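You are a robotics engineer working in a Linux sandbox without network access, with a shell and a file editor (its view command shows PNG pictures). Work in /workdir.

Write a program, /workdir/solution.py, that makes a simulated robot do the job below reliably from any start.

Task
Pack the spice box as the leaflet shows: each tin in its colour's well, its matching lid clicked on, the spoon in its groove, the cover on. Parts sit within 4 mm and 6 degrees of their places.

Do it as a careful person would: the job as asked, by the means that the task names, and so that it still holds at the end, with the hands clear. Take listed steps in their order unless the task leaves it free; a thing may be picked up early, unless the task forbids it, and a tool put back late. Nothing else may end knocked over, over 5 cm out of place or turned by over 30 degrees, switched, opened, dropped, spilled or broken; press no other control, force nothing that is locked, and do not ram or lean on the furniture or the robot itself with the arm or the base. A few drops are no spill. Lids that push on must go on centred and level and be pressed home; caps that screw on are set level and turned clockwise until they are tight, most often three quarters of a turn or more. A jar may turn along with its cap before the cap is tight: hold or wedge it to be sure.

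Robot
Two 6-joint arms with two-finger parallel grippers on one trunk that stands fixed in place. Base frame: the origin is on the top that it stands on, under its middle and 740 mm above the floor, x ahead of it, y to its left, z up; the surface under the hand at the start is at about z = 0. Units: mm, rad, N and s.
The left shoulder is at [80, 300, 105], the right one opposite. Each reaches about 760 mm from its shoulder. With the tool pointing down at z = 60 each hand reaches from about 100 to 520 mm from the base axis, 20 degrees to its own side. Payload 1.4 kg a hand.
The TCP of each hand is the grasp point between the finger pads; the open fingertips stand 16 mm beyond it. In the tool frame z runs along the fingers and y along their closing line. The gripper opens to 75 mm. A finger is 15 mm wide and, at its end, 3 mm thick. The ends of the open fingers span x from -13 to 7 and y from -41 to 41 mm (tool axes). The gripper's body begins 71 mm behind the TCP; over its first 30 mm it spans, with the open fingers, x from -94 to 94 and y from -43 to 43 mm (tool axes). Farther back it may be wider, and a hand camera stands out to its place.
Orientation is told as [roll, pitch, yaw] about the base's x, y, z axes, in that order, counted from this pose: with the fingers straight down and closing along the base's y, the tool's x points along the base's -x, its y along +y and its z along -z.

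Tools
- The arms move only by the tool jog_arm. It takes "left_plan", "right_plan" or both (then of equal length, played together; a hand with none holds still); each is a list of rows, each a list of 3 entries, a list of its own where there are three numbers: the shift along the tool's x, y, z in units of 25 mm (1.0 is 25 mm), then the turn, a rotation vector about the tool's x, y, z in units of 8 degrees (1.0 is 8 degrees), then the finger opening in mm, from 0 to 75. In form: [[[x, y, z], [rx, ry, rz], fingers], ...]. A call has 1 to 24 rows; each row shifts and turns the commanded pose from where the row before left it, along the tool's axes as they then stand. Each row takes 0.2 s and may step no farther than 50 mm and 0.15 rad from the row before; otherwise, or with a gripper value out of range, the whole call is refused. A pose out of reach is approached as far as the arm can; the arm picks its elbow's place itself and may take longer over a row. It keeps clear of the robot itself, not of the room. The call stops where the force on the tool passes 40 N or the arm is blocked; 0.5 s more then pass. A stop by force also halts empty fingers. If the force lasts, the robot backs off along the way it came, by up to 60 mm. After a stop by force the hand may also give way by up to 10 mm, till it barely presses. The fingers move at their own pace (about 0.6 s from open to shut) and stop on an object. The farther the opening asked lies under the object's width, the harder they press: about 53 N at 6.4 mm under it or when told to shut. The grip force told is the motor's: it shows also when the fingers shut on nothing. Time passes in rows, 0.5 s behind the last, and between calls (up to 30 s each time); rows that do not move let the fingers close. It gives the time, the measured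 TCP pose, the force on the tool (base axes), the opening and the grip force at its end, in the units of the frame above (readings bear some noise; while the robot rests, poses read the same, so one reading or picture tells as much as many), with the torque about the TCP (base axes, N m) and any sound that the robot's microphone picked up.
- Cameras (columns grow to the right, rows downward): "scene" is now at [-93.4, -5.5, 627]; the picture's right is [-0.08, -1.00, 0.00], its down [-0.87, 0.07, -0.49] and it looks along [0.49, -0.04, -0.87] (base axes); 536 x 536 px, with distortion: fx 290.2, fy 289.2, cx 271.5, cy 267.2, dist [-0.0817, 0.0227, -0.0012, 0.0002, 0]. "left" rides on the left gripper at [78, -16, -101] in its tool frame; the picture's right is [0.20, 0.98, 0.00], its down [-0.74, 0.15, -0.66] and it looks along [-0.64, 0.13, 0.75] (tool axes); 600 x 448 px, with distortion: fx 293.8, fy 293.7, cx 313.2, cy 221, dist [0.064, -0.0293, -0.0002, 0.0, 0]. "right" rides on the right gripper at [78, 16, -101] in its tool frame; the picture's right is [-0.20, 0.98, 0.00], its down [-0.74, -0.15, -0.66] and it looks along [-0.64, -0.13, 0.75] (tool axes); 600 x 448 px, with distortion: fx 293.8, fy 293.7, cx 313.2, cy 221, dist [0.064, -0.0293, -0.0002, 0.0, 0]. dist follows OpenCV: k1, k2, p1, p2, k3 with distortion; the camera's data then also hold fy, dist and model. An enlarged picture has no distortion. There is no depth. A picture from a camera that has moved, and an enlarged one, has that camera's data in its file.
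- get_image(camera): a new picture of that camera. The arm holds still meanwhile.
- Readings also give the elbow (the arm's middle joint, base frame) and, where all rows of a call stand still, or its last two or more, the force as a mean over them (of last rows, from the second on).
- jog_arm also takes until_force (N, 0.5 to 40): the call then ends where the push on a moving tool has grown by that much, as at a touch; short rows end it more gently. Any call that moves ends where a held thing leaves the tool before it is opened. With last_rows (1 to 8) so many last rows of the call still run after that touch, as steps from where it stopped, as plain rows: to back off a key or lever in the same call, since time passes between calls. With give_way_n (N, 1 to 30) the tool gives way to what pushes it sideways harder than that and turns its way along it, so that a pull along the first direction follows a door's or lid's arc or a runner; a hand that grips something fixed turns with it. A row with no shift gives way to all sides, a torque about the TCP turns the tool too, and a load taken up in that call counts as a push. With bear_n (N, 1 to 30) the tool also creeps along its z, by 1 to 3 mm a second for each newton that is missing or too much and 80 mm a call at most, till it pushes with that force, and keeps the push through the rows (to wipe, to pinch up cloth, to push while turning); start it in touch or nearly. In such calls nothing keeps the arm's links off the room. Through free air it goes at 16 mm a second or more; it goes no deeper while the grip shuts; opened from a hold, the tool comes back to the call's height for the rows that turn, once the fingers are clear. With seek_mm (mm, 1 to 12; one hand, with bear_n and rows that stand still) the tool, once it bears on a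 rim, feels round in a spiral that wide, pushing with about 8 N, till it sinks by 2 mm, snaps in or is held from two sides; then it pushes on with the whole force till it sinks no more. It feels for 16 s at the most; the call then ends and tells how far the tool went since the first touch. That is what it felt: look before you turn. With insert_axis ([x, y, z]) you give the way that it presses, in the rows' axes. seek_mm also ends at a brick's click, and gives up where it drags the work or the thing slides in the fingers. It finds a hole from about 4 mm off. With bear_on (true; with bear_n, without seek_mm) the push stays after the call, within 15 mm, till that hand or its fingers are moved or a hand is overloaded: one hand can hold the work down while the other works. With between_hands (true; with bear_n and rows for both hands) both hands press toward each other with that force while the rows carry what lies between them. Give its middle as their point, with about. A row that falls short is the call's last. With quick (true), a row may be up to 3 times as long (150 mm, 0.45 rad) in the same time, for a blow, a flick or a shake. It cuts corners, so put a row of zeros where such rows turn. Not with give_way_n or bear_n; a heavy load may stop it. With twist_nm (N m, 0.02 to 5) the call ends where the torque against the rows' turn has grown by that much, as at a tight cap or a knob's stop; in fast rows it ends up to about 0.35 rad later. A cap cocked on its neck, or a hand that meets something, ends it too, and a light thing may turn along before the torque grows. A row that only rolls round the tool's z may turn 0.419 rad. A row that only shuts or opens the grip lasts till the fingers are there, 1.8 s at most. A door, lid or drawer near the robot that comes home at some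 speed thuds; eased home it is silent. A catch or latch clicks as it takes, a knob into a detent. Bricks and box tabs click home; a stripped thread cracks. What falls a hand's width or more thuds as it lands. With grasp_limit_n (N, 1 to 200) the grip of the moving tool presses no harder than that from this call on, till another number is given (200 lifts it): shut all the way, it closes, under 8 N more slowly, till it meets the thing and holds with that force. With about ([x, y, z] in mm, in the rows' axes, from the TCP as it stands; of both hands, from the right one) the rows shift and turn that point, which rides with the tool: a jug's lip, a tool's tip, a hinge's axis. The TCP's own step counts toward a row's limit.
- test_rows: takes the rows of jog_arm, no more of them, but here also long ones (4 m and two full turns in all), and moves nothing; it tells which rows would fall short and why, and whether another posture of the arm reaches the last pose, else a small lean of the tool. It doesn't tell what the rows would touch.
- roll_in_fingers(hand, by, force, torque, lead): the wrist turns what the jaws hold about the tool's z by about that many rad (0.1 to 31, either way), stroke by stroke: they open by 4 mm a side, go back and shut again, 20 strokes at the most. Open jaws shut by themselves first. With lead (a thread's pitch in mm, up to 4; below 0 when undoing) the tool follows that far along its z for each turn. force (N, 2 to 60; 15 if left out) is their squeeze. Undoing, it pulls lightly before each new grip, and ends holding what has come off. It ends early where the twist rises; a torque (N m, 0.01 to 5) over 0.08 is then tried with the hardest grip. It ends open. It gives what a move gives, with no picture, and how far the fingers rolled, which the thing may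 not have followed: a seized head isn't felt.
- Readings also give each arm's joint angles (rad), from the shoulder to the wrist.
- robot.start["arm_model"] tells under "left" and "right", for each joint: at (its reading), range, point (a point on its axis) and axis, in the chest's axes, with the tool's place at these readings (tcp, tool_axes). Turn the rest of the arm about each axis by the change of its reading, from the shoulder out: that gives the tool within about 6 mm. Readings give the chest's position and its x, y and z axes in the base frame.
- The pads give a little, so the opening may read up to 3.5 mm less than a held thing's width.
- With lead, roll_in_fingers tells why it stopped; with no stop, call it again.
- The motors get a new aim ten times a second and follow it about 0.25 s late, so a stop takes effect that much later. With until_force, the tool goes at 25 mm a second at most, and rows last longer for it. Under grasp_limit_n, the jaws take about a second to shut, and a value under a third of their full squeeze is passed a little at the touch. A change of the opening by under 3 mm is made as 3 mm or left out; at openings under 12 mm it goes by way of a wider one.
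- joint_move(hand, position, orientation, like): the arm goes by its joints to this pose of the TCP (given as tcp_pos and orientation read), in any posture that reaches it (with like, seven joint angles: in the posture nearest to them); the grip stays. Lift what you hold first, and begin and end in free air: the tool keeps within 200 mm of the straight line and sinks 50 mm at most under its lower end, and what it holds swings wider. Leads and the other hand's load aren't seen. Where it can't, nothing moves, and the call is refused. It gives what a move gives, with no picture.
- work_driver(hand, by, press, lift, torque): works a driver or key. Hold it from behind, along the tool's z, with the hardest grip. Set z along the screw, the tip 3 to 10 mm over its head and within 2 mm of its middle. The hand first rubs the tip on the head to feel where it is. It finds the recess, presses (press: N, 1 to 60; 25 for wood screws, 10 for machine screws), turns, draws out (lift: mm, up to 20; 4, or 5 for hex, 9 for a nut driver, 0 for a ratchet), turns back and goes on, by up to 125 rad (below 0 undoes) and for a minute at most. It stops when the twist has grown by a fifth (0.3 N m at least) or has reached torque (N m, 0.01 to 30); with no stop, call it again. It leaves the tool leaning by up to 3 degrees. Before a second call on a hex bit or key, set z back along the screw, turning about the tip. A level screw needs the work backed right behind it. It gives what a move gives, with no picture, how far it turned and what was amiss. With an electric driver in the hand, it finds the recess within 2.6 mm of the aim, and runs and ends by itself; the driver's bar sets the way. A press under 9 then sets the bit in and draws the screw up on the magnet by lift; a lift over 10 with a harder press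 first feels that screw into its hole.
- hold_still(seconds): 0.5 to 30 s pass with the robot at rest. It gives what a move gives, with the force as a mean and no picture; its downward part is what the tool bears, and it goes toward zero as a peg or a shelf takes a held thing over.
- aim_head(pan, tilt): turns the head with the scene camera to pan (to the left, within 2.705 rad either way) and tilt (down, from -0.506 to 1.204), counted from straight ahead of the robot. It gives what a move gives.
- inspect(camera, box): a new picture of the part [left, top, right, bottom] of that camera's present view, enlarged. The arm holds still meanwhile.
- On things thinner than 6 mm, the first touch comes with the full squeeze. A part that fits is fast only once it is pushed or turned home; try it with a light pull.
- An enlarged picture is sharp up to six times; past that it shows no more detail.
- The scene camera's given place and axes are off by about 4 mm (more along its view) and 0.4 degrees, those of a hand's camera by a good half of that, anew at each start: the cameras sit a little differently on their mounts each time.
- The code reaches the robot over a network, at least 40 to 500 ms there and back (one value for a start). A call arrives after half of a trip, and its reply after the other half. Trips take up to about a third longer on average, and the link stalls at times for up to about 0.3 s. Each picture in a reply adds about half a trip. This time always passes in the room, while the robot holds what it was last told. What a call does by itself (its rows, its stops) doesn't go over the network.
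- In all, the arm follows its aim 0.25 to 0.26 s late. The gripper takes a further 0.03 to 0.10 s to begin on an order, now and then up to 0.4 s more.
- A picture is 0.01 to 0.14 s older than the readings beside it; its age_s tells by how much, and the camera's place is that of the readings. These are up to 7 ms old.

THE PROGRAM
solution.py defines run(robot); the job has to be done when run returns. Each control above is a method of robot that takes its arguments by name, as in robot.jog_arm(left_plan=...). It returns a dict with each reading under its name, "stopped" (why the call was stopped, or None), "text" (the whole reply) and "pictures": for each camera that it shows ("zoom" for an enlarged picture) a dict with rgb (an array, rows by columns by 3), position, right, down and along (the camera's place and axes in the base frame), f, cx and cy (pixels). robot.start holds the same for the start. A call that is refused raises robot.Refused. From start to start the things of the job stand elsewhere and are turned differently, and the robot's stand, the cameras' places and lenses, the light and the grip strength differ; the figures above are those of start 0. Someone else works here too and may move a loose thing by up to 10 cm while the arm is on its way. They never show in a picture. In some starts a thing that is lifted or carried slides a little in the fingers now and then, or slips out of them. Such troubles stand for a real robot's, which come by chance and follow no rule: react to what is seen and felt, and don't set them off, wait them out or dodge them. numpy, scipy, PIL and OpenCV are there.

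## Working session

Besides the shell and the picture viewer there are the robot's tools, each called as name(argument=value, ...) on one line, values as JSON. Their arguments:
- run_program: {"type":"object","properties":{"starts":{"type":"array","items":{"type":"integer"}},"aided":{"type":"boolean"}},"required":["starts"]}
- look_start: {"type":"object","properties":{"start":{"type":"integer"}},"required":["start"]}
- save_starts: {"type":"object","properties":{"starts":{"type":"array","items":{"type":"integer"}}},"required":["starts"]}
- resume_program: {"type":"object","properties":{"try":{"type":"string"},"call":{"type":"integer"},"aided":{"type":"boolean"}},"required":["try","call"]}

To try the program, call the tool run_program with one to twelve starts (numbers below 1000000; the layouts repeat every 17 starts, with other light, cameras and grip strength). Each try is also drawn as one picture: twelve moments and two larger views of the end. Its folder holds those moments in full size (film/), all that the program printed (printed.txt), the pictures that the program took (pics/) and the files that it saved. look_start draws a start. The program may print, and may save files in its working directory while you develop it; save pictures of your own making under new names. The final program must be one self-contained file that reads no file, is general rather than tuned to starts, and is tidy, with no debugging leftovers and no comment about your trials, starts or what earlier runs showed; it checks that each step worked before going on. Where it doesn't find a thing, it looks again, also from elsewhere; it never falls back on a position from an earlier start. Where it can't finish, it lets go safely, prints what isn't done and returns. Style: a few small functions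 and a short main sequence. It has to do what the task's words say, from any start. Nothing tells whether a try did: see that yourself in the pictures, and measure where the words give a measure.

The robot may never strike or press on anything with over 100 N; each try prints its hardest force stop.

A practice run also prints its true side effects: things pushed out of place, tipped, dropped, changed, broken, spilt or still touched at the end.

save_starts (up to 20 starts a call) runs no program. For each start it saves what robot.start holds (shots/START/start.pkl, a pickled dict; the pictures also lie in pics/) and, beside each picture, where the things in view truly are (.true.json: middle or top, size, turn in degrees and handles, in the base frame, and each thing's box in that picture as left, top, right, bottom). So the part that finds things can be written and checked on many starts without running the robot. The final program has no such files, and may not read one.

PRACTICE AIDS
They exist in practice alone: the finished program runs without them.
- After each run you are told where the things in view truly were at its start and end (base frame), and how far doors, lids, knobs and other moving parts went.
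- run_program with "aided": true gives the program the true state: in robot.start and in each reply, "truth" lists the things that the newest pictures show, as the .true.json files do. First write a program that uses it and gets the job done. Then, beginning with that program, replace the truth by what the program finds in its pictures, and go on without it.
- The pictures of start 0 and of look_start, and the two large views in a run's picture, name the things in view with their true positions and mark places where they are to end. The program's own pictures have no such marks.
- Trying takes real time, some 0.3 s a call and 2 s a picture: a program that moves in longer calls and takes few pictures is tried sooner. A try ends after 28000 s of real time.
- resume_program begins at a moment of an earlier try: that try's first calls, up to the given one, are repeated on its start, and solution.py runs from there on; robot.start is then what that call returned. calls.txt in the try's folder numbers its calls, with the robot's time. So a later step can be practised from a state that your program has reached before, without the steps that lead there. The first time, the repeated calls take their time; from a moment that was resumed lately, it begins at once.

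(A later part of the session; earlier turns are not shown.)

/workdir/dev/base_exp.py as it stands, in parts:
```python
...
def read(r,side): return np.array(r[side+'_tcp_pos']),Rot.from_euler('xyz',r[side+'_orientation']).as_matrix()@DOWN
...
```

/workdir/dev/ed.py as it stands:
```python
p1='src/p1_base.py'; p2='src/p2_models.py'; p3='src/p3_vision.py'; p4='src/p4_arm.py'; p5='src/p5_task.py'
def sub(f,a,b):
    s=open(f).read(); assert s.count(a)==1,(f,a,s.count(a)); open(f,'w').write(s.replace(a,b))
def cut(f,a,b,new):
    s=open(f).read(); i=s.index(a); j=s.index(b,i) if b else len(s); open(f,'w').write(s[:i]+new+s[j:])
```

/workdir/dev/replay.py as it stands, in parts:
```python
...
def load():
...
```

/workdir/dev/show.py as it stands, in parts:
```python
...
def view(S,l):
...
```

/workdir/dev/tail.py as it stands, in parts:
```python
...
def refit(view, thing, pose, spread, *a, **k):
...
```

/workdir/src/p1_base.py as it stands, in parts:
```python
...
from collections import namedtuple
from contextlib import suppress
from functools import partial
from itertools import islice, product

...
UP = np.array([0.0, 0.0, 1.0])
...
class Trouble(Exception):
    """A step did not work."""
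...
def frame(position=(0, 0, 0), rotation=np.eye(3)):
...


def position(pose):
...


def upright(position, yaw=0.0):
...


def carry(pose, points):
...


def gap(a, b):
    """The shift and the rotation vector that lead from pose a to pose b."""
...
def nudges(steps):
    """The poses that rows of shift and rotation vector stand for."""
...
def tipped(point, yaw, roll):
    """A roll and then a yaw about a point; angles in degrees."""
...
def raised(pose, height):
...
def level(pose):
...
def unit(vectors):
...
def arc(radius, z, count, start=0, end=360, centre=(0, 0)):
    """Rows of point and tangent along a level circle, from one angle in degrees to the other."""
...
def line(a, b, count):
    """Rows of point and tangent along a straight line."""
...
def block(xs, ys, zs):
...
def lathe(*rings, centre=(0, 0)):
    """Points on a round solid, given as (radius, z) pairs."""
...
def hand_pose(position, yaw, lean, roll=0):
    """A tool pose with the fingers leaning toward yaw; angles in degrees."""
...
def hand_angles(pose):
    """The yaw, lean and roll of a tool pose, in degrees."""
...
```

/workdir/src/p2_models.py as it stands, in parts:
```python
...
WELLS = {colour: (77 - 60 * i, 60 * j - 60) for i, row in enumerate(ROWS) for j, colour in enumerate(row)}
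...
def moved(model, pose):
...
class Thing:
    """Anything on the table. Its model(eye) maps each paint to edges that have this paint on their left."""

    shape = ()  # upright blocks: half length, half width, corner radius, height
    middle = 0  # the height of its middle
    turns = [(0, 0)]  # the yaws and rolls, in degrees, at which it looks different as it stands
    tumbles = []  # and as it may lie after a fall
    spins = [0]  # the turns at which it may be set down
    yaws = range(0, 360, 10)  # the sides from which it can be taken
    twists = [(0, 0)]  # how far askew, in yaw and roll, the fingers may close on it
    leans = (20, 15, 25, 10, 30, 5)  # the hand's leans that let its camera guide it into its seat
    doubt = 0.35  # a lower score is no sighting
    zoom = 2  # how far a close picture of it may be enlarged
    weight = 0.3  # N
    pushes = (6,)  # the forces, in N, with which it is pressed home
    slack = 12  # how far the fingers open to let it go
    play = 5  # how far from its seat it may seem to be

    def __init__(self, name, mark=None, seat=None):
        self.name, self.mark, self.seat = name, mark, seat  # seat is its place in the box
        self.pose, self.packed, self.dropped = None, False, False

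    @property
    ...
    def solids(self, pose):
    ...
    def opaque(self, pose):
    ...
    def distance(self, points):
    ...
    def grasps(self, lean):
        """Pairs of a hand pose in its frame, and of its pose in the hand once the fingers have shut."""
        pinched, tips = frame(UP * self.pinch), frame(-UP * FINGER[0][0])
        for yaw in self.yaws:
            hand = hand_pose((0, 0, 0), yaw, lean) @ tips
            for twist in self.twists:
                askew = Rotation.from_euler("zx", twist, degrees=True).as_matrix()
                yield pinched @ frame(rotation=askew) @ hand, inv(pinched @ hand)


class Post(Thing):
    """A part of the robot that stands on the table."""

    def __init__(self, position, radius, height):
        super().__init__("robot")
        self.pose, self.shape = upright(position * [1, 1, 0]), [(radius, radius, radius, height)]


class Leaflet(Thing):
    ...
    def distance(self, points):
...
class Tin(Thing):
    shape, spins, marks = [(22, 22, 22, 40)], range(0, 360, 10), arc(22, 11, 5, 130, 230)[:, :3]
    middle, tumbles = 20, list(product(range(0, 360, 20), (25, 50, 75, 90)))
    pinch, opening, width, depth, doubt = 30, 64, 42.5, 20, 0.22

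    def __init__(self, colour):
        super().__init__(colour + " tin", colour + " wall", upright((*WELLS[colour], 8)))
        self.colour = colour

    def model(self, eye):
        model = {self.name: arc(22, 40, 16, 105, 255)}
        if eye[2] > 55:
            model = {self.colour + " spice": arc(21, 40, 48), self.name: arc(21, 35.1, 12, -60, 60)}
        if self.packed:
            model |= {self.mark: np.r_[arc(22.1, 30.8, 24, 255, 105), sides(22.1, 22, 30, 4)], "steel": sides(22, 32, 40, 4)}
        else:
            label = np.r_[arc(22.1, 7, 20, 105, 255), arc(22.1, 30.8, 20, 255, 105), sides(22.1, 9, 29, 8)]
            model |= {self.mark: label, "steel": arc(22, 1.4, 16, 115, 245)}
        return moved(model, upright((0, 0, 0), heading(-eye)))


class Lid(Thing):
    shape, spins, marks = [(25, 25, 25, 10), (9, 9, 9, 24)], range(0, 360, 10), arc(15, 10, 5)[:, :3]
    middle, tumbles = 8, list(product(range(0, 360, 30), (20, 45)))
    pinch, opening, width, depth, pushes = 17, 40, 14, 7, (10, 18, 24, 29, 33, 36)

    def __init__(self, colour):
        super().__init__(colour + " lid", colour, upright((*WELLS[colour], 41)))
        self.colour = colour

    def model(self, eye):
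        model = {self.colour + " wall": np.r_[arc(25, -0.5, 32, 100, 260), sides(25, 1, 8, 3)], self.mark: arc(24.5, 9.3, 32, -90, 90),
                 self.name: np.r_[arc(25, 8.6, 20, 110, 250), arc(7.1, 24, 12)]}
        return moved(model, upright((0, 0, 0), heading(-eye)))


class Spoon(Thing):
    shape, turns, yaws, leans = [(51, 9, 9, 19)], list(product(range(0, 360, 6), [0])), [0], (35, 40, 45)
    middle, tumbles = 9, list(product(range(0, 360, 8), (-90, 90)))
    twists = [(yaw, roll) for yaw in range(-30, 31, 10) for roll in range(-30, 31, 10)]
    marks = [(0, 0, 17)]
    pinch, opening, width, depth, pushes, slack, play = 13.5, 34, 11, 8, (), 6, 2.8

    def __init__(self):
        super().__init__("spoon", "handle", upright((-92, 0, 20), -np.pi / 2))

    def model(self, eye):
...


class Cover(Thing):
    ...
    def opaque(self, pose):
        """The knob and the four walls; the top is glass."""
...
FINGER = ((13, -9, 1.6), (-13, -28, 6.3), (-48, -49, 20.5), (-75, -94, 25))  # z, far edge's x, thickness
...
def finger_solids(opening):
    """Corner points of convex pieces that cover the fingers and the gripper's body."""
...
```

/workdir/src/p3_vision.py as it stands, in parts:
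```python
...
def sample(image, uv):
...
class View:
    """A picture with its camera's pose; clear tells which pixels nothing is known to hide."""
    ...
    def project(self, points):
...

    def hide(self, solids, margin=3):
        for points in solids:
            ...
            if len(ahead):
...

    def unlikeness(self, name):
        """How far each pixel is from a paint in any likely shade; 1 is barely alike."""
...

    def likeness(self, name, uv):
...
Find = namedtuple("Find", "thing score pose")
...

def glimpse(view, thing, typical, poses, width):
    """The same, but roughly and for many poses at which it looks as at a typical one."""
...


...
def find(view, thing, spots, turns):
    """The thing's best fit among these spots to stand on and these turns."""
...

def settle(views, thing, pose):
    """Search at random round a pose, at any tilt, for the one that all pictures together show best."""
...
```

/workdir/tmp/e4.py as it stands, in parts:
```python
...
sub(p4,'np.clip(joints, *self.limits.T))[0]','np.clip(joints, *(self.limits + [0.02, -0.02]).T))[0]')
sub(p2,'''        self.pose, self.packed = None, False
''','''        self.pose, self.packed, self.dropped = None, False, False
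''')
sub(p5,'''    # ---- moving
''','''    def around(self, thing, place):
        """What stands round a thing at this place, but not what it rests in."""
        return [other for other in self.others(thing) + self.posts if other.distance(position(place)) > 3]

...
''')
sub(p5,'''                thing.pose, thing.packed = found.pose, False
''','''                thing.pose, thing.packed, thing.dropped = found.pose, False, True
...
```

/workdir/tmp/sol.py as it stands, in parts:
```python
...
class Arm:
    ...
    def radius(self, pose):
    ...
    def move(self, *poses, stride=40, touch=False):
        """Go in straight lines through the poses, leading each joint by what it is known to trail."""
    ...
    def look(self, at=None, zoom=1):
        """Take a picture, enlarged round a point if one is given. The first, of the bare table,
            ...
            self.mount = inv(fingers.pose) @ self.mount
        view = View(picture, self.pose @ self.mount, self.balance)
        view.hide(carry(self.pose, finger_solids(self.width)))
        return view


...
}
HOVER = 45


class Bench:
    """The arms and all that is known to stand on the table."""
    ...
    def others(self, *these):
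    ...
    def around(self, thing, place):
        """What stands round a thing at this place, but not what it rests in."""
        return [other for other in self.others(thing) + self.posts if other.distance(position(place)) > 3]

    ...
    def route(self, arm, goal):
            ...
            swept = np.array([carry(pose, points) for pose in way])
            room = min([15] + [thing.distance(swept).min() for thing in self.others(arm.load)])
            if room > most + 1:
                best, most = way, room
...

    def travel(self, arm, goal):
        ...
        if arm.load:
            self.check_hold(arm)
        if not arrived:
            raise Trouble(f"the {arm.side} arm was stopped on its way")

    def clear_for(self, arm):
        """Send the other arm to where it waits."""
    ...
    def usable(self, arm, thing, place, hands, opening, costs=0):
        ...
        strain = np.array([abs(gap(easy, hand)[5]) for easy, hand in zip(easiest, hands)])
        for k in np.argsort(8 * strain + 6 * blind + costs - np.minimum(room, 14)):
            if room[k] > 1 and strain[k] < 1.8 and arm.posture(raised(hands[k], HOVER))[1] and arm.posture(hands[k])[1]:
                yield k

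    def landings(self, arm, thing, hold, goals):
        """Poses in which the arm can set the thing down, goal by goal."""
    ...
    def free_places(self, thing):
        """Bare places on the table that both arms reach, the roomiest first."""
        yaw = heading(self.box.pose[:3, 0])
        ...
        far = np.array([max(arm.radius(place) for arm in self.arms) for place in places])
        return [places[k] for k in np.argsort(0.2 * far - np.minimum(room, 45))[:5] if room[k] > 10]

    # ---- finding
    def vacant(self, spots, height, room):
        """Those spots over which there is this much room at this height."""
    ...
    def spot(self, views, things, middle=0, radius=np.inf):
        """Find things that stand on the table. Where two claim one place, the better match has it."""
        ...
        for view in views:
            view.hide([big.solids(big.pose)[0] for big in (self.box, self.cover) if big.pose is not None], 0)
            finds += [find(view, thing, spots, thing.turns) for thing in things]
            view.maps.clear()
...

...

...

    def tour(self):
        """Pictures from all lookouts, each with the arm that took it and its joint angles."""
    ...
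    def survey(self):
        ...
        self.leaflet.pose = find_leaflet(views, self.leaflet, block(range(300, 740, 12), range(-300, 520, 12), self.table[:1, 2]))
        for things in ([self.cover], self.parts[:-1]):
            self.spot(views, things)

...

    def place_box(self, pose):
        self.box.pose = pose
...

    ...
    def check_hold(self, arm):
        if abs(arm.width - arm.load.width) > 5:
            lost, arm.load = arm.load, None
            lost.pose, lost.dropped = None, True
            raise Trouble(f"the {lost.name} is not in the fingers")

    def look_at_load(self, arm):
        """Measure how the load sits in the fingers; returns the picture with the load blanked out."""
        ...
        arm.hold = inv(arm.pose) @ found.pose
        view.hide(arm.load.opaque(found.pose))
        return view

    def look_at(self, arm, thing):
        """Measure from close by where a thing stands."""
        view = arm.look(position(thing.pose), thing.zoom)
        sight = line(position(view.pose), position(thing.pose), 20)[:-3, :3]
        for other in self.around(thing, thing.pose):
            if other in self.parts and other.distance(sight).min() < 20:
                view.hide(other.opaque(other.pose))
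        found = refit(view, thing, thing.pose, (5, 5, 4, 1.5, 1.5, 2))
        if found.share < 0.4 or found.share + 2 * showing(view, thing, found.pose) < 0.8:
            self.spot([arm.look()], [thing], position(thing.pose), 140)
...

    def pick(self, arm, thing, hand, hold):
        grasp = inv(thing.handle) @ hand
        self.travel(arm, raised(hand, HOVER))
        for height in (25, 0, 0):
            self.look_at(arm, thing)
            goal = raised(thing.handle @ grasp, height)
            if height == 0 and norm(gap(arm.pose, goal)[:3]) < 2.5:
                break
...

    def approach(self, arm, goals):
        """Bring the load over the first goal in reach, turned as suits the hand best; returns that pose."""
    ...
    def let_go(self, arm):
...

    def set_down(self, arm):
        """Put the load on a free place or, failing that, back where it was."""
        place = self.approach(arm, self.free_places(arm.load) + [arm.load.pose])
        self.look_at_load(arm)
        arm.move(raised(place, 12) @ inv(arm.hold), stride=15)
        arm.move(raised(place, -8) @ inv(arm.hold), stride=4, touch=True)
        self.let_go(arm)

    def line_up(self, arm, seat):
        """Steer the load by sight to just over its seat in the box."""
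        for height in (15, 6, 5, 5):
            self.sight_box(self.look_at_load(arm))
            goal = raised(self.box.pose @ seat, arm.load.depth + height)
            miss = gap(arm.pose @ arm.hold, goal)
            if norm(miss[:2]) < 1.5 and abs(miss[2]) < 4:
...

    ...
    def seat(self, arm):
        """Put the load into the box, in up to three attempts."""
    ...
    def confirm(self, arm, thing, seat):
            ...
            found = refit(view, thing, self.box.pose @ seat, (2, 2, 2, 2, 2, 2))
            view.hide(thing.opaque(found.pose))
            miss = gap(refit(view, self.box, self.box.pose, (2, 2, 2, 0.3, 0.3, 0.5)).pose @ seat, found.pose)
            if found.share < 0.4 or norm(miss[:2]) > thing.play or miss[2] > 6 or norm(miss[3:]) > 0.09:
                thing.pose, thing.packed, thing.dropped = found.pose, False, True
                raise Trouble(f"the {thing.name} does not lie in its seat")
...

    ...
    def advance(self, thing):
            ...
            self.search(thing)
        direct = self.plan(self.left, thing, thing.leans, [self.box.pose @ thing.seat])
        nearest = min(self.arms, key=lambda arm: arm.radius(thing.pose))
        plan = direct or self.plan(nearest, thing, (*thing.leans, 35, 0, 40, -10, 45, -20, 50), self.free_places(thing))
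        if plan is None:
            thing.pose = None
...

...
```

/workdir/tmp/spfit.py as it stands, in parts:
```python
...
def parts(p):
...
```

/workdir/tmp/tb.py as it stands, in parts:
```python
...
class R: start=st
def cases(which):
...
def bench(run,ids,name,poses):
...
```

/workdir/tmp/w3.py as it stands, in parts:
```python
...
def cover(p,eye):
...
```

View /workdir/tmp/tumbled.png

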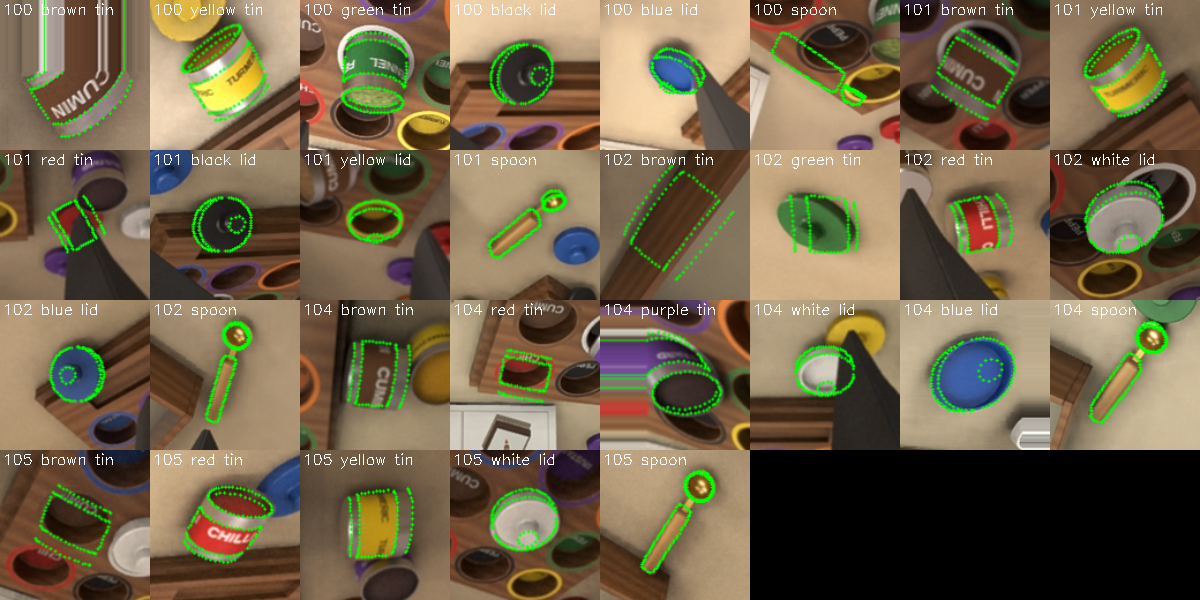

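```bash
cd /workdir && cp tmp/tumbled.pkl tmp/tumbled_ref.pkl && python - <<'E'
import sys; sys.path.insert(0,'dev')
from ed import *
cut(p3,'def settle(','', '''def settle(views, thing, pose, tilt):
    """Search at random round a pose, tilting it or not, for the one that all pictures together show best."""
    random, middle = np.random.default_rng(0), frame(UP * thing.middle)
    point = position(pose @ middle)
    views = [view for view in views if sample(view.clear, view.project(point[None]))[0] and norm(point - position(view.pose)) < 420]
    for size in (8, 6, 4, 3, 2, 1):
        steps = np.r_[np.zeros((1, 6)), random.normal(size=(300, 6)) * size * [1, 1, 1, tilt, tilt, 0.01]]
        poses = pose @ middle @ nudges(steps) @ inv(middle)
        scores = sum(glimpse(view, thing, pose, poses, 2 + size / 2) for view in views) / (len(views) + 1)
        pose = poses[np.argmax(scores)]
    return Find(thing, np.max(scores), pose)


''')
E
cat > tmp/tb2.py <<'E'
# candidates for dropped parts, cached: python tmp/tb2.py PART(0/1)
import sys; sys.path.insert(0,'/workdir/tmp')
from tb import *
cv2.setNumThreads(1)
def cands(B,t,views):
    tops = [carry(big.pose, block(range(-130, 131, 4), range(-112, 113, 4), [big.shape[0][3] - 4])) for big in (B.box, B.cover) if big.pose is not None]
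    spots = B.vacant(np.vstack([B.table, *tops]), t.middle, t.middle * 0.7 - 3)
    seats = carry(B.box.pose, [(x, y, t.seat[2, 3] + z) for x, y in (*WELLS.values(), t.seat[:2, 3]) for z in (0, 4, 8)])
    col=t.name.split()[0]
    for v in views:
        for o in B.others():
            if o.name.split()[0]==col and not o.packed: v.hide(o.opaque(o.pose))
    out=[]
    for kind,sp,turns,tilt in (('up',np.r_[spots,seats],t.turns,0),('tu',spots,t.tumbles,.03)):
        if kind=='tu' and col in WELLS:
            for v in views: v.hide([carry(B.box.pose,lathe((27,28),centre=WELLS[col]))],0)
        F=[find(v,t,sp,turns) for v in views]
        for f in sorted(F,key=lambda f:-f.score)[:10]:
            if f.score>0:
                s=settle(views,t,f.pose,tilt); mid=carry(s.pose,UP*t.middle)
                room=min(o.distance(mid) for o in B.others()); low=min(x[:,2].min() for x in t.solids(s.pose))
                out.append((kind,f.score,f.pose,s.score,s.pose,room,low))
    return out
if __name__=='__main__':
    part=int(sys.argv[1]); R={}
    for k,(run,ids,n,poses,later) in enumerate([*cases('slips'),*cases('tumbled')]):
        if k%2!=part: continue
        B,t,vs,L=bench(run,ids,n,poses); t0=time.time(); R[run,ids[0],n]=(cands(B,t,vs),later,time.time()-t0)
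        pickle.dump(R,open(f'/workdir/tmp/c{part}.pkl','wb'))
E
export OMP_NUM_THREADS=1 OPENBLAS_NUM_THREADS=1; (python tmp/tb2.py 0 > tmp/c0.log 2>&1 &); time python tmp/tb2.py 1 > tmp/c1.log 2>&1; sleep 20; tail -n 3 tmp/c0.log tmp/c1.log
```

```text
==> tmp/c0.log <==

==> tmp/c1.log <==
real	5m31.092s
user	5m21.325s
sys	0m0.942s
```

```bash
cd /workdir && sleep 45; cat > tmp/rank.py <<'E'
import pickle,numpy as np,sys
from numpy.linalg import norm
R={**pickle.load(open('/workdir/tmp/c0.pkl','rb')),**pickle.load(open('/workdir/tmp/c1.pkl','rb'))}
for (run,i,n),(C,later,dt) in sorted(R.items()):
    m={'tin':20,'lid':8,'spoon':9,'cover':28}[n.split()[-1]]
    s=f"{run[:3]}_{run[-3:]} {n:10s} {dt:.0f}s"
    for kind in ('up','tu'):
        seen=[]
        for k,fs,fp,sc,P,room,low in sorted([c for c in C if c[0]==kind],key=lambda c:-c[3]):
            mid=P[:3,3]+P[:3,2]*m
            if any(norm(mid-x)<20 for x in seen) or len(seen)>1: continue
            seen.append(mid); s+=f" |{kind} {sc:.2f} {mid[0]:.0f},{mid[1]:.0f},{mid[2]:.0f} t{np.degrees(np.arccos(P[2,2])):.0f}"+(f" R{room:.0f}" if room<m*.7-3 else '')+(f" L{low:.0f}" if low<-5 else '')+('*' if later is not None and norm(later[:3,3]-P[:3,3])<10 else '')
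    print(s)
E
python tmp/rank.py
```

```text
020_102 yellow tin 10s |up 0.55 361,239,13 t2 L-8* |up 0.09 462,156,31 t0 R10 |tu 0.55 361,239,14 t4 L-7* |tu 0.12 265,75,6 t46 R-9 L-24
020_102 black lid  7s |up 0.44 474,-53,-1 t2 L-10* |up 0.17 438,271,25 t3 R-4 |tu 0.55 473,-53,-0 t9 L-12* |tu 0.35 241,-477,-4 t46 L-27
020_103 purple lid 2s |up 0.49 695,255,3 t0 L-5 |up 0.08 472,117,47 t1 R-7 |tu 0.50 694,255,3 t3 L-6 |tu 0.09 477,109,41 t12 R-8
020_103 cover      8s |up 0.38 260,-143,29 t1*
020_104 orange tin 9s |up 0.50 237,-16,19 t1* |up 0.09 379,153,13 t2 R-13 L-8 |tu 0.50 237,-16,19 t1* |tu 0.17 276,36,7 t53 R-8 L-23
020_104 spoon      29s |up 0.37 629,271,10 t2 |up 0.18 261,-206,50 t1 R1 |tu 0.48 631,274,5 t92 L-8 |tu 0.21 260,-203,54 t70 R2
020_105 black tin  8s |up 0.35 214,-4,23 t1* |up 0.06 451,111,13 t1 R-13 L-7 |tu 0.36 213,-5,23 t4* |tu 0.21 46,496,8 t87 L-15
020_105 brown tin  15s |up 0.47 353,334,18 t2* |up 0.10 395,81,39 t0 |tu 0.23 280,26,7 t53 R-12 L-23 |tu 0.22 117,526,3 t93 L-20
021_102 orange tin 9s |up 0.31 183,-372,12 t1 L-8 |up 0.09 348,158,27 t1 R3 |tu 0.25 183,-372,6 t63 L-23* |tu 0.14 264,49,4 t49 R-11 L-26
021_107 orange tin 9s |up 0.45 229,-49,21 t1 |up 0.11 344,168,37 t1 R11 |tu 0.46 229,-50,22 t4 |tu 0.17 241,144,40 t48
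022_111 red tin    7s |up 0.31 467,30,23 t1 R-0 |up 0.07 407,37,35 t1 |tu 0.13 362,166,19 t51 R-5 L-10 |tu 0.09 482,150,21 t45 R-3 L-9
022_111 black tin  9s |up 0.42 344,139,45 t1* |up 0.07 451,-480,17 t1 |tu 0.41 344,139,44 t3* |tu 0.11 360,172,50 t94
022_111 red lid    3s |up 0.18 471,21,41 t2 R-2 |up 0.15 363,166,34 t1 |tu 0.24 365,167,24 t21 R-1 |tu 0.13 211,-289,-0 t20 R-7 L-16
022_112 red tin    7s |up 0.29 464,70,24 t3 R-0 |up 0.11 344,128,6 t1 R-19 L-14 |tu 0.11 337,158,30 t93 R5 |tu 0.09 344,193,29 t26 R4
022_112 black tin  8s |up 0.41 330,158,45 t1* |up 0.12 345,69,4 t0 R-21 L-16 |tu 0.42 330,158,45 t4* |tu 0.21 53,480,19 t92
022_112 red lid    3s |up 0.23 464,73,49 t1* |up 0.14 346,192,34 t3 |tu 0.23 347,193,25 t19 R0 |tu 0.17 489,76,32 t21 R2
022_112 black lid  8s |up 0.35 366,103,33 t1* |up 0.17 499,-306,43 t0 R-6 |tu 0.36 300,-470,-0 t47 L-24 |tu 0.35 366,103,33 t6*
022_112 spoon      28s |up 0.39 299,128,30 t1* |up 0.30 301,95,29 t0 |tu 0.32 300,129,30 t82 |tu 0.22 278,-195,56 t95
023_111 red lid    4s |up 0.15 364,167,32 t2 |up 0.12 210,-290,-3 t1 R-8 L-11 |tu 0.23 367,167,22 t20 R-2 |tu 0.13 211,-290,-1 t17 R-7 L-16
023_111 black lid  8s |up 0.44 374,81,32 t1* |up 0.14 468,300,-7 t1 L-16 |tu 0.42 374,81,31 t3* |tu 0.38 274,-485,-4 t45 L-27
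023_111 spoon      25s |up 0.38 304,111,28 t1* |up 0.28 300,75,29 t2 |tu 0.25 305,111,27 t84 R3 |tu 0.22 299,79,34 t135
023_111 cover      8s |up 0.38 396,101,38 t1 R-7*
023_113 red lid    3s |up 0.35 459,39,44 t2 R2* |up 0.27 468,14,33 t1 R2 |tu 0.20 340,160,25 t19 R1 |tu 0.20 473,35,39 t25 R-3
023_113 black lid  7s |up 0.39 359,70,32 t1* |up 0.17 418,254,28 t3 R-7 |tu 0.37 358,70,30 t6* |tu 0.32 434,-472,6 t43 L-17
023_113 spoon      28s |up 0.29 289,98,29 t2* |up 0.21 269,155,14 t1 R-10 |tu 0.28 288,98,33 t49 |tu 0.23 266,148,19 t94 R-6
023_113 cover      8s |up 0.37 380,97,39 t1 R-7*
024_114 red tin    8s |up 0.38 442,370,16 t1* |up 0.16 477,40,6 t3 R-19 L-15 |tu 0.44 442,370,14 t8 L-9* |tu 0.19 358,163,25 t149 R-2
024_115 yellow lid 5s |up 0.50 243,157,12 t1* |up 0.08 325,-208,55 t0 R-1 |tu 0.46 243,156,11 t4* |tu 0.26 598,154,12 t35 L-9
024_115 brown tin  15s |up 0.20 422,87,6 t1 R-20 L-14 |up 0.13 407,115,37 t2 R11 |tu 0.35 442,207,33 t34 |tu 0.24 202,-141,13 t62 L-16
025_100 black lid  7s |up 0.26 256,52,19 t3 R1 |up 0.19 379,-459,-6 t2 L-15 |tu 0.47 250,51,24 t44 |tu 0.30 285,-458,26 t64
025_100 blue lid   4s |up 0.21 331,35,38 t2 |up 0.19 398,-84,20 t2 |tu 0.38 396,-86,24 t35 |tu 0.09 322,-93,78 t53
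025_100 brown tin  18s |up 0.12 381,124,40 t2 |up 0.11 355,-431,23 t2 |tu 0.41 306,263,22 t92 |tu 0.22 120,521,-7 t85 L-31
025_100 green tin  5s |up 0.23 402,94,36 t4 R9 |tu 0.51 403,92,37 t25 R11 |tu 0.05 243,40,32 t117
025_100 spoon      40s |up 0.22 286,103,23 t2 R-5 |up 0.22 476,105,31 t1 |tu 0.26 483,107,28 t45 R2 |tu 0.23 291,141,21 t76 R-7
025_100 yellow tin 10s |up 0.10 458,148,40 t3 |up 0.04 256,-125,73 t2 |tu 0.12 220,168,12 t93 R9 L-11 |tu 0.11 425,-283,64 t73 R10
025_101 black lid  8s |up 0.21 447,274,30 t1 R-2 |up 0.21 275,65,33 t2 |tu 0.33 276,64,24 t42 |tu 0.32 276,-486,2 t48 L-22
025_101 brown tin  16s |up 0.12 406,140,36 t2 R10 |up 0.09 385,95,39 t2 |tu 0.40 420,107,38 t53 |tu 0.19 141,514,17 t88 L-5
025_101 red tin    7s |up 0.13 479,49,39 t2 |up 0.10 467,44,12 t2 R-13 L-9 |tu 0.18 362,173,22 t140 R-4 L-7 |tu 0.13 399,-18,19 t92
025_101 spoon      36s |up 0.36 239,-72,6 t1 |up 0.27 496,128,28 t1 |tu 0.32 239,-72,6 t70 L-5 |tu 0.24 512,127,17 t131 R-7
025_101 yellow lid 6s |up 0.41 481,169,31 t2 |up 0.28 341,276,25 t3 |tu 0.38 341,277,20 t36 |tu 0.14 243,183,12 t25 L-6
025_101 yellow tin 10s |up 0.12 342,277,8 t2 L-13 |up 0.10 470,173,42 t2 |tu 0.24 241,183,24 t95 |tu 0.18 343,276,14 t91 L-8
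025_102 blue lid   4s |up 0.46 254,62,19 t5 R0 |up 0.23 329,41,29 t2 |tu 0.63 252,61,14 t49 R1 L-10 |tu 0.08 340,93,12 t41 R-9 L-10
025_102 brown tin  16s |up 0.12 385,129,27 t1 R6 |up 0.08 446,174,5 t1 R-15 L-15 |tu 0.25 136,524,9 t93 L-14 |tu 0.13 278,137,28 t85 R6
025_102 green tin  4s |up 0.09 404,161,19 t1 R-1 |tu 0.18 376,-62,13 t94 L-11
025_102 red tin    8s |up 0.14 449,27,-1 t1 R-21 L-22 |up 0.10 449,29,29 t1 R9 |tu 0.26 245,245,17 t87 L-6 |tu 0.10 345,165,23 t30 R1 L-5
025_102 spoon      34s |up 0.37 253,-165,-11 t5 L-24 |up 0.24 476,104,23 t2 |tu 0.33 254,-165,-11 t106 L-23 |tu 0.29 480,102,20 t62 R1
025_102 white lid  10s |up 0.53 416,92,27 t1 |up 0.14 210,185,6 t2 |tu 0.48 418,92,27 t3 |tu 0.26 693,-341,1 t44 L-22
025_104 blue lid   3s |up 0.42 189,67,18 t4 |up 0.22 343,34,36 t3 |tu 0.65 187,68,18 t42 |tu 0.09 359,84,17 t41 R-7 L-6
025_104 brown tin  17s |up 0.12 212,478,13 t2 L-7 |up 0.11 411,125,23 t1 R-1 |tu 0.38 377,224,18 t89 |tu 0.26 157,502,37 t89
025_104 purple tin 5s |up 0.11 417,87,40 t3 |up 0.10 361,93,30 t2 R6 |tu 0.36 419,87,35 t50 |tu 0.11 402,-129,45 t84
025_104 red tin    8s |up 0.14 371,154,5 t2 R-19 L-16 |up 0.14 455,11,10 t2 R-13 L-11 |tu 0.23 362,-64,19 t97 L-5 |tu 0.14 370,154,14 t71 R-10 L-13
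025_104 spoon      37s |up 0.40 252,-203,-1 t5 L-14 |up 0.25 498,86,26 t1 |tu 0.32 505,88,21 t139 R-2 |tu 0.31 250,-205,3 t59 L-9
025_104 white lid  9s |up 0.37 238,167,22 t1 |up 0.15 556,38,15 t2 |tu 0.35 238,166,22 t6 |tu 0.30 570,11,8 t50 L-16
025_105 brown tin  16s |up 0.09 406,50,36 t3 R11 |up 0.08 429,48,22 t3 R-3 |tu 0.18 126,488,15 t94 L-8 |tu 0.13 382,141,39 t83
025_105 red tin    8s |up 0.11 220,51,21 t3 |up 0.09 437,42,27 t2 R3 |tu 0.36 218,59,22 t92 |tu 0.18 408,50,12 t117 R-13 L-16
025_105 spoon      34s |up 0.43 222,-169,10 t2 |up 0.28 481,133,28 t1 |tu 0.35 484,131,25 t137 R1 |tu 0.32 224,-168,6 t51 L-8
025_105 white lid  9s |up 0.44 396,105,34 t0 |up 0.22 238,417,-15 t0 L-23 |tu 0.25 554,36,9 t56 L-15 |tu 0.25 548,61,4 t28 L-14
025_105 yellow tin 9s |up 0.10 458,181,35 t1 R11 |up 0.04 323,139,33 t1 R7 |tu 0.20 384,278,19 t86 |tu 0.11 392,-249,69 t57 R1
```

```bash
cd /workdir && python - <<'E'
import sys; sys.path.insert(0,'dev')
from ed import *
# --- views are masked by copy
sub(p1,'from contextlib import suppress\n','from contextlib import suppress\nfrom copy import copy\n')
cut(p3,'    def hide(self','    def unlikeness','''    def without(self, solids, margin=3):
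        """The same view with these convex solids blanked out."""
        view = copy(self)
        view.clear = self.clear.copy()
        for points in solids:
            depth = (points - self.pose[:3, 3]) @ self.pose[:3, 2] - 5
            ahead, behind = np.flatnonzero(depth > 0), np.flatnonzero(depth <= 0)
            cuts = [(points[a] * depth[b] - points[b] * depth[a]) / (depth[b] - depth[a]) for a in ahead for b in behind]
            if len(ahead):
                hull = cv2.convexHull(np.int32(self.project(np.array([*points[ahead], *cuts]))))
                cv2.fillConvexPoly(view.clear, hull, 0)
                cv2.polylines(view.clear, [hull], True, 0, 2 * margin)
        return view

''')
sub(p4,'''        view = View(picture, self.pose @ self.mount, self.balance)
        view.hide(carry(self.pose, finger_solids(self.width)))
        return view
''','''        return View(picture, self.pose @ self.mount, self.balance).without(carry(self.pose, finger_solids(self.width)))
''')
sub(p5,'''        view.hide(arm.load.opaque(found.pose))
        return view
''','''        return view.without(arm.load.opaque(found.pose))
''')
sub(p5,'''            view.hide(thing.opaque(found.pose))
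            miss = gap(refit(view, self.box, self.box.pose, (2, 2, 2, 0.3, 0.3, 0.5)).pose @ seat, found.pose)
''','''            box = refit(view.without(thing.opaque(found.pose)), self.box, self.box.pose, (2, 2, 2, 0.3, 0.3, 0.5))
            miss = gap(box.pose @ seat, found.pose)
''')
sub(p5,'thing.pose, thing.packed, thing.dropped = found.pose, False, True','thing.pose, thing.packed = found.pose, False')
sub(p5,'''            lost, arm.load = arm.load, None
            lost.pose, lost.dropped = None, True
''','''            lost, arm.load = arm.load, None
            lost.pose = None
''')
cut(p5,'        view = arm.look(position(thing.pose), thing.zoom)\n        sight','        if found.share < 0.4 or found.share','''        view = arm.look(position(thing.pose), thing.zoom)
        sight = line(position(view.pose), position(thing.pose), 20)[:-3, :3]
        for other in self.around(thing, thing.pose):
            if other in self.parts and other.distance(sight).min() < 20:
                view = view.without(other.opaque(other.pose))
        found = refit(view, thing, thing.pose, (5, 5, 4, 5, 5, 5) if thing.tilted else (5, 5, 4, 1.5, 1.5, 2))
''')
# --- models
sub(p2,"    tumbles = []  # and as it may lie after a fall\n","    tumbles = []  # and as it may lie after a fall\n    rocks = 0  # the tilt from which it falls upright\n")
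sub(p2,"    twists = [(0, 0)]","    rolls = [0]  # and the sides that may be up meanwhile\n    overlap = 0  # how much farther the fingers must reach when they lie across it\n    twists = [(0, 0)]")
sub(p2,'''        self.pose, self.packed, self.dropped = None, False, False
''','''        self.pose, self.packed = None, False
        self.guesses = []  # where it has been sought in vain

    @property
    def tilted(self):
        return self.pose[2, 2] < 0.97
''')
cut(p2,"        pinched, tips = frame","\n\nclass Post",'''        tips = frame(UP * (self.overlap * np.sin(np.radians(lean)) ** 2 - FINGER[0][0]))
        for roll, yaw in product(self.rolls, self.yaws):
            pinched, hand = tipped(UP * self.middle, 0, roll) @ frame(UP * self.pinch), hand_pose((0, 0, 0), yaw, lean) @ tips
            for twist in self.twists:
                askew = Rotation.from_euler("zx", twist, degrees=True).as_matrix()
                yield pinched @ frame(rotation=askew) @ hand, inv(pinched @ hand)
''')
sub(p2,"    middle, tumbles = 20, list(product(range(0, 360, 20), (25, 50, 75, 90)))\n","    middle, tumbles, rocks, overlap = 20, list(product(range(0, 360, 20), (25, 50, 75, 90))), 25, 10\n")
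sub(p2,"    middle, tumbles = 8, list(product(range(0, 360, 30), (20, 45)))\n","    middle, tumbles, rocks = 8, list(product(range(0, 360, 30), (20, 45))), 20\n")
sub(p2,"    middle, tumbles = 9, list(product(range(0, 360, 8), (-90, 90)))\n","    middle, tumbles, rocks, rolls = 9, list(product(range(0, 360, 8), (-90, 90))), 45, [0, -90, 90]\n")
sub(p2,"13.5, 34, 11, 8, (), 6, 2.8","13.5, 34, 14, 8, (), 6, 2.8")
# --- planning
sub(p5,"if other.distance(position(place)) > 3]","if other.distance(carry(place, UP * thing.middle)) > 3]")
sub(p5,'''            room = min([15] + [thing.distance(swept).min() for thing in self.others(arm.load)])
''','''            room = min([15, swept[..., 2].min() - 32] + [thing.distance(swept).min() for thing in self.others(arm.load)])
''')
sub(p5,'''        for k in np.argsort(8 * strain + 6 * blind + costs - np.minimum(room, 14)):
            if room[k] > 1 and strain[k] < 1.8 and arm.posture''','''        rolled = np.array([abs(hand[2, 1]) for hand in hands])
        free = (room > 1) & (points[..., 2].min(1) > self.table[0, 2]) & (strain < 1.8) & (rolled < 0.75)
        for k in np.argsort(8 * strain + 6 * blind + 10 * rolled + costs - np.minimum(room, 14)):
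            if free[k] and arm.posture''')
sub(p5,'''        """Bare places on the table that both arms reach, the roomiest first."""''','''        """Bare places on the table that both arms reach, the roomiest first. A fallen thing may be left there askew, to fall upright."""''')
sub(p5,'''        return [places[k] for k in np.argsort(0.2 * far - np.minimum(room, 45))[:5] if room[k] > 10]
''','''        places = [places[k] for k in np.argsort(0.2 * far - np.minimum(room, 45))[:5] if room[k] > 10]
        askew = [raised(tipped(UP * thing.middle, yaw, thing.rocks), 8) for yaw in range(0, 360, 90) if thing.tilted]
        return places + [place @ tilt for place in places for tilt in askew]
''')
sub(p5,'''        self.travel(arm, raised(hand, HOVER))
        for height in (25, 0, 0):
            self.look_at(arm, thing)
            goal = raised(thing.handle @ grasp, height)
''','''        upward = unit(UP - hand[2, 1] * hand[:3, 1])  # in the plane of the fingers
        self.travel(arm, raised(hand, HOVER))
        for height in (25, 0, 0):
            self.look_at(arm, thing)
            goal = frame(height * upward) @ thing.handle @ grasp
''')
sub(p5,'''        self.check_hold(arm)
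        arm.move(raised(arm.pose, 25), stride=15)
        self.look_at_load(arm)
''','''        self.check_hold(arm)
        thing.guesses.clear()
        arm.move(raised(arm.pose, 25), stride=15)
        self.look_at_load(arm)
''')
cut(p5,"        direct = self.plan(self.left","        if plan is None:",'''        direct = not thing.tilted and self.plan(self.left, thing, thing.leans, [self.box.pose @ thing.seat])
        relays = (self.plan(arm, thing, thing.leans + ODD_LEANS, self.free_places(thing))
                  for arm in sorted(self.arms, key=lambda arm: arm.radius(thing.pose)))
        plan = direct or next(filter(None, relays), None)
''')
sub(p5,"HOVER = 45\n","HOVER = 45\nODD_LEANS = (35, 0, 40, -10, 45, -20, 50, -30, 60, -40, 70, -50, 80)\n")
# --- finding
sub(p5,'''            view.hide([big.solids(big.pose)[0] for big in (self.box, self.cover) if big.pose is not None], 0)
''','''            view = view.without([big.solids(big.pose)[0] for big in (self.box, self.cover) if big.pose is not None], 0)
''')
cut(p5,'''        for things in ([self.cover], self.parts[:-1]):''','    def place_box','''        self.take_stock(views)

    def take_stock(self, views):
        """Find the parts that are not yet packed. One that does not show is taken to be where it was last seen."""
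        loose = {part: part.pose for part in self.parts if not part.packed}
        self.spot(views, [self.cover])
        self.spot(views, [part for part in loose if part is not self.cover])
        for part, pose in loose.items():
            part.pose = pose if part.pose is None else part.pose

    def spot_anywhere(self, views, thing):
        """Find a part that may have come to rest at any tilt, also on the box, in it, or on the cover."""
        thing.pose = None
        tops = [carry(big.pose, block(range(-130, 131, 4), range(-112, 113, 4), [big.shape[0][3] - 4]))
                for big in (self.box, self.cover) if big.pose is not None]
        spots = self.vacant(np.vstack([self.table, *tops]), thing.middle, thing.middle * 0.7 - 3)
        seats = carry(self.box.pose, [(x, y, thing.seat[2, 3] + z) for x, y in (*WELLS.values(), thing.seat[:2, 3]) for z in (0, 4, 8)])
        alike = [carry(self.box.pose, lathe((27, 28), centre=well)) for colour, well in WELLS.items() if colour == thing.colour]
        alike += [twin.solids(twin.pose)[0] for twin in self.others() if twin.colour == thing.colour != None]
        finds = find_all(views, thing, np.r_[spots, seats], thing.turns, 0)
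        finds += find_all([view.without(alike, 0) for view in views], thing, spots, thing.tumbles, 0.03)

        def merit(one):
            sunk = one.pose[2, 3] < -60 or thing.solids(one.pose)[0][:, 2].min() < self.table[0, 2] - 13
            buried = len(self.vacant(position(one.pose)[None] + one.pose[:3, 2] * thing.middle, 0, -8)) == 0
            tried = sum(norm(position(one.pose) - guess) < 20 for guess in thing.guesses)
            return one.score * (1.25 if one.pose[2, 2] > 0.99 else 1) * 0.5 ** (tried + 2 * (sunk or buried))

        if not finds:
            raise Trouble(f"the {thing.name} is not to be seen")
        thing.pose = max(finds, key=merit).pose
        thing.guesses.append(position(thing.pose))

    def search(self, thing):
        """Look over the table again, for a missing part and for any that have been moved."""
        views = [view for _, view, _ in self.tour()]
        self.take_stock(views)
        self.spot_anywhere(views, thing)

''')
sub(p5,"sunk = one.pose[2, 3] < -60 or thing","sunk = thing")
sub(p5,"if twin.colour == thing.colour != None]","if twin.colour and twin.colour == thing.colour]")
sub(p2,'''    shape = ()  # upright''','''    colour = None
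    shape = ()  # upright''')
s=open(p3).read().rstrip('\n')+'''


def find_all(views, thing, spots, turns, tilt):
    """The best finds of the single pictures, each settled in all of them."""
    finds = sorted((find(view, thing, spots, turns) for view in views), key=lambda one: -one.score)
    return [settle(views, thing, one.pose, tilt) for one in finds[:10] if one.score > 0]


'''
open(p3,'w').write(s)
E
grep -n "hide(\|dropped" src/* dev/tail.py; cat dev/replay.py | head -30; cat tmp/sv3.py | head -30; cat dev/dry.py
```

```text
import sys,pickle,glob,numpy as np,cv2,time,importlib.util,os
sys.path.insert(0,'/workdir/dev')
from mont import mont
np.set_printoptions(suppress=True,linewidth=200,precision=2)
def source(): return '\n'.join(open(f).read() for f in sorted(glob.glob('/workdir/src/p*.py')))
def load():
    open('/workdir/tmp/sol.py','w').write(source())
    sp=importlib.util.spec_from_file_location('sol','/workdir/tmp/sol.py'); m=importlib.util.module_from_spec(sp); sys.modules['sol']=m; sp.loader.exec_module(m); return m
class Fake:
    class Refused(Exception): pass
    def __init__(s,start): s.start=start; s.pic=None
    def inspect(s,**k): return dict(s.r,pictures=dict(zoom=s.pic))
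SURV=sorted(glob.glob('/workdir/runs/00[78]_start*/log.pkl'))
import sys; sys.path.insert(0,'/workdir/tmp')
from lf import *
S=load(); st=pickle.load(open('/workdir/shots/0/start.pkl','rb'))
for run in sys.argv[1:]:
    L,V=survey(run,S); B=S.Bench(Fake(st)); B.box.pose=L[0]['box']; B.table=S.block(range(30,740,4),range(-520,520,4),[B.box.pose[2,3]]); t=time.time()
    B.leaflet.pose=S.find_leaflet(V,B.leaflet,S.block(range(300,740,12),range(-300,520,12),B.table[:1,2])); F=[]; f0=S.Find
    S.Find=lambda *a:F.append(f0(*a)) or F[-1]
    B.spot(V,[B.cover]); B.spot(V,B.parts[:-1]); S.Find=f0; out=[]
    for p in B.parts:
        o=L[0]['found'][p.name]; fs=[f for f in F if f.thing is p and f.score>p.doubt/2]
        sup=lambda P:sum(f.score for f in fs if np.linalg.norm((f.pose-P)[:3,3])<15)/p.doubt
        if p.pose is None: out.append(f'{p.name} NONE'); continue
        riv=max([0]+[sup(f.pose) for f in fs if np.linalg.norm((f.pose-p.pose)[:3,3])>30])
        if o is None or np.linalg.norm((o-p.pose)[:3,3])>15: out.append(f'{p.name} now {p.pose[:2,3].round()}')
        if sup(p.pose)<2 or riv>.5*sup(p.pose): out.append(f'{p.name} {sup(p.pose):.1f}/{riv:.1f}')
    print(run,round(time.time()-t),'; '.join(out),flush=True)
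# dry run of the planning and moving code against a perfect arm with perfect sight
import sys; sys.path.insert(0,'/workdir/dev')
from replay import *
S=load()
D=pickle.load(open('/workdir/tmp/surv.pkl','rb'))
for k in map(int,sys.argv[1:]):
    f,box,views,truth=D[k]; start=pickle.load(open(f,'rb'))['start']
    class R:
        def test_rows(s,**k): return dict(text='')
    r=R(); r.start=start; B=S.Bench(r); B.box.pose=box; B.table=S.block(range(30,740,4),range(-520,520,4),[box[2,3]])
    for v in views: v.colour=v.colour.astype(np.float32); v.clear=v.clear.astype(np.float32); v.maps={}
    t0=time.time(); B.spot(views,[B.cover]); B.spot(views,B.parts[:-1]); print(f,time.time()-t0)
    B.clear_for=lambda a:None
    for t in B.parts:
        if t.pose is None: print(t.name,'MISSING'); continue
        for n in range(2):
            t0=time.time()
            direct=B.plan(B.left,t,t.leans,[box@t.seat]); near=min(B.arms,key=lambda a:np.linalg.norm(t.pose[:3,3]-a.points[0]))
            p=direct or B.plan(near,t,(*t.leans,35,40,45,50),B.free_places(t))
            if p is None: print(t.name,t.pose[:3,3],'NO PLAN'); break
            arm,hand,hold,goal=p; e=S.Rotation.from_matrix(hand[:3,:3]@np.diag([-1,1,-1])).as_euler('xyz',degrees=True)
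            room=min(o.distance(S.carry(hand,arm.outline(t.opening))).min() for o in B.others(t)+B.posts)
            print(f'{t.name:11}',t.pose[:2,3].round(),arm.side,e.round(),f'room {room:.0f}','' if direct else goal[:2,3],f'{time.time()-t0:.1f}s')
            t.pose=goal
            if direct: break
    for v in views: v.colour=None
```

```bash
cd /workdir && python - <<'E'
import sys; sys.path.insert(0,'dev')
from ed import *
sub(p5,"carry(place, UP * thing.middle)) > 3]","carry(place, UP * thing.middle / 2)) > 3]")
E
cat > tmp/bare.py <<'E'
import sys,re; sys.path.insert(0,'/workdir/dev')
from show import *
S=load(); from numpy.linalg import norm
out=[]; ims=[]
for d in sorted(glob.glob('/workdir/runs/02[14]_*')):
    run=d.split('/')[-1]; O=open(d+'/out.txt').read().split('\n'); _,L=views(run,S)
    for k,l in enumerate(O):
        m=re.search(r'  set_down (.*)',l)
        if not m: continue
        f=next((re.search(r'fit look_at_load .* v(\d+)',x) for x in O[k:k+12] if 'fit look_at_load' in x),None)
        if not f: continue
        i=int(f[1]); v=view(S,L[i]); F=L[i]['fits'][0]; n=m[1]
        t=S.Tin(n.split()[0]) if 'tin' in n else S.Lid(n.split()[0]) if 'lid' in n else S.Spoon() if n=='spoon' else S.Cover()
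        v=v.without(t.opaque(F['pose'])); P=S.level(F['pose']); P[2,3]=L[0]['box'][2,3]
        pts=S.carry(P,np.vstack([S.arc(r,0,r)[:,:3] for r in (10,20,30)])); uv=v.project(pts); c=S.sample(v.clear,uv)>.99; lk=v.likeness('table',uv)
        out.append((run[-3:],n,c.mean(),(lk[c]>.2).mean() if c.any() else np.nan,i))
A=np.array([o[2:4] for o in out]); print(len(out),'visible',np.percentile(A[:,0],[0,10,50,90]),'bare',np.nanpercentile(A[:,1],[0,5,10,25,50]))
for o in sorted(out,key=lambda o:o[3] if o[3]==o[3] else 9)[:10]: print(o[0],o[1],round(o[2],2),round(o[3],2),o[4])
E
python tmp/bare.py
```

```text
100 visible [0.5  0.74 0.83 1.  ] bare [0.49 1.   1.   1.   1.  ]
115 black tin 0.85 0.49 33
109 cover 1.0 0.98 232
101 black tin 0.83 1.0 33
101 white tin 0.82 1.0 85
101 brown lid 0.92 1.0 106
101 orange tin 0.83 1.0 149
101 orange lid 0.83 1.0 177
101 spoon 0.87 1.0 189
101 cover 1.0 1.0 203
102 black tin 0.92 1.0 34
```

```bash
cd /workdir && python - <<'E'
import sys; sys.path.insert(0,'dev')
from ed import *
cut(p5,"    def set_down(self","    def line_up",'''    def set_down(self, arm):
        """Put the load on a free place or, failing that, back where it was."""
        thing = arm.load
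        place = self.approach(arm, self.free_places(thing) + [thing.pose])
        taken = not bare(self.look_at_load(arm), position(place))
        if taken:
            place = self.approach(arm, [thing.pose])
        arm.move(raised(place, 12) @ inv(arm.hold), stride=15)
        arm.move(raised(place, -8) @ inv(arm.hold), stride=4, touch=True)
        self.let_go(arm)
        if taken:
            self.search(thing)

''')
sub(p3,"def glimpse(",'''def bare(view, spot):
    """Whether nothing but the table shows round a spot."""
    uv = view.project(spot + lathe((10, 0), (20, 0), (30, 0)))
    covered = (view.likeness("table", uv) < 0.2) * sample(view.clear, uv)
    return covered.mean() < 0.12


def glimpse(''')
E
cat > tmp/cmp_plan.py <<'E'
# compare the plans of src_v5 and src on logged layouts
import sys,re; sys.path.insert(0,'/workdir/dev')
from show import *
import importlib.util
S=load()
open('/workdir/tmp/sol5.py','w').write('\n'.join(open(f).read() for f in sorted(glob.glob('/workdir/src_v5/p*.py'))))
sp=importlib.util.spec_from_file_location('sol5','/workdir/tmp/sol5.py'); O=importlib.util.module_from_spec(sp); sp.loader.exec_module(O)
st=pickle.load(open('/workdir/shots/0/start.pkl','rb'))
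class R:
    start=st
    def test_rows(s,**k): return dict(text='')
def plans(M,L):
    B=M.Bench(R()); B.box.pose=L['box']; B.table=M.block(range(30,740,4),range(-520,520,4),[B.box.pose[2,3]]); B.clear_for=lambda a:None; B.passable=lambda a,h:True
    B.leaflet.pose=M.upright((548,80,0)); out=[]
    for a,o,m in zip(B.arms,L['offsets'],L['mounts']): a.offsets,a.mount=o,m
    for t in B.parts: t.pose=L['found'][t.name]
    for t in B.parts:
        if t.pose is None: continue
        for n in range(3):
            t0=time.time()
            direct=B.plan(B.left,t,t.leans,[B.box.pose@t.seat]); near=min(B.arms,key=lambda a:a.radius(t.pose))
            p=direct or B.plan(near,t,(*t.leans,35,0,40,-10,45,-20,50),B.free_places(t))
            if p is None: out.append((t.name,'NOPLAN')); break
            arm,hand,hold=p; out.append((t.name,arm.side,bool(direct),*S.hand_angles(hand).round().astype(int).tolist()))
            t.pose=next(B.landings(arm,t,hold,[B.box.pose@t.seat] if direct else B.free_places(t)))
            if direct: break
    return out
for d in sorted(glob.glob('/workdir/runs/024_*')):
    L=pickle.load(open(d+'/log.pkl','rb'))[0]; t0=time.time(); a=plans(O,L); t1=time.time(); b=plans(S,L)
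    print(d[-3:],len(a),len(b),f"{t1-t0:.0f}s {time.time()-t1:.0f}s",[(x,y[1:]) for x,y in zip(a,b) if x[:3]!=y[:3] or abs(np.subtract(x[3:],y[3:])).max()>10],flush=True)
E
python tmp/cmp_plan.py
```

```text
114 26 26 10s 11s []
115 25 25 9s 10s [(('spoon', 'left', True, -89, 36, 10), ('left', True, -62, 39, -2))]
116 26 26 9s 8s []
117 26 26 9s 11s [(('spoon', 'left', True, -49, 35, -4), ('NOPLAN',))]
118 26 26 8s 9s [(('spoon', 'left', True, -85, 35, 11), ('left', True, -58, 35, -1))]
119 26 26 9s 11s [(('spoon', 'left', True, -88, 37, 9), ('NOPLAN',))]
120 27 27 10s 10s []
121 26 26 9s 9s []
```

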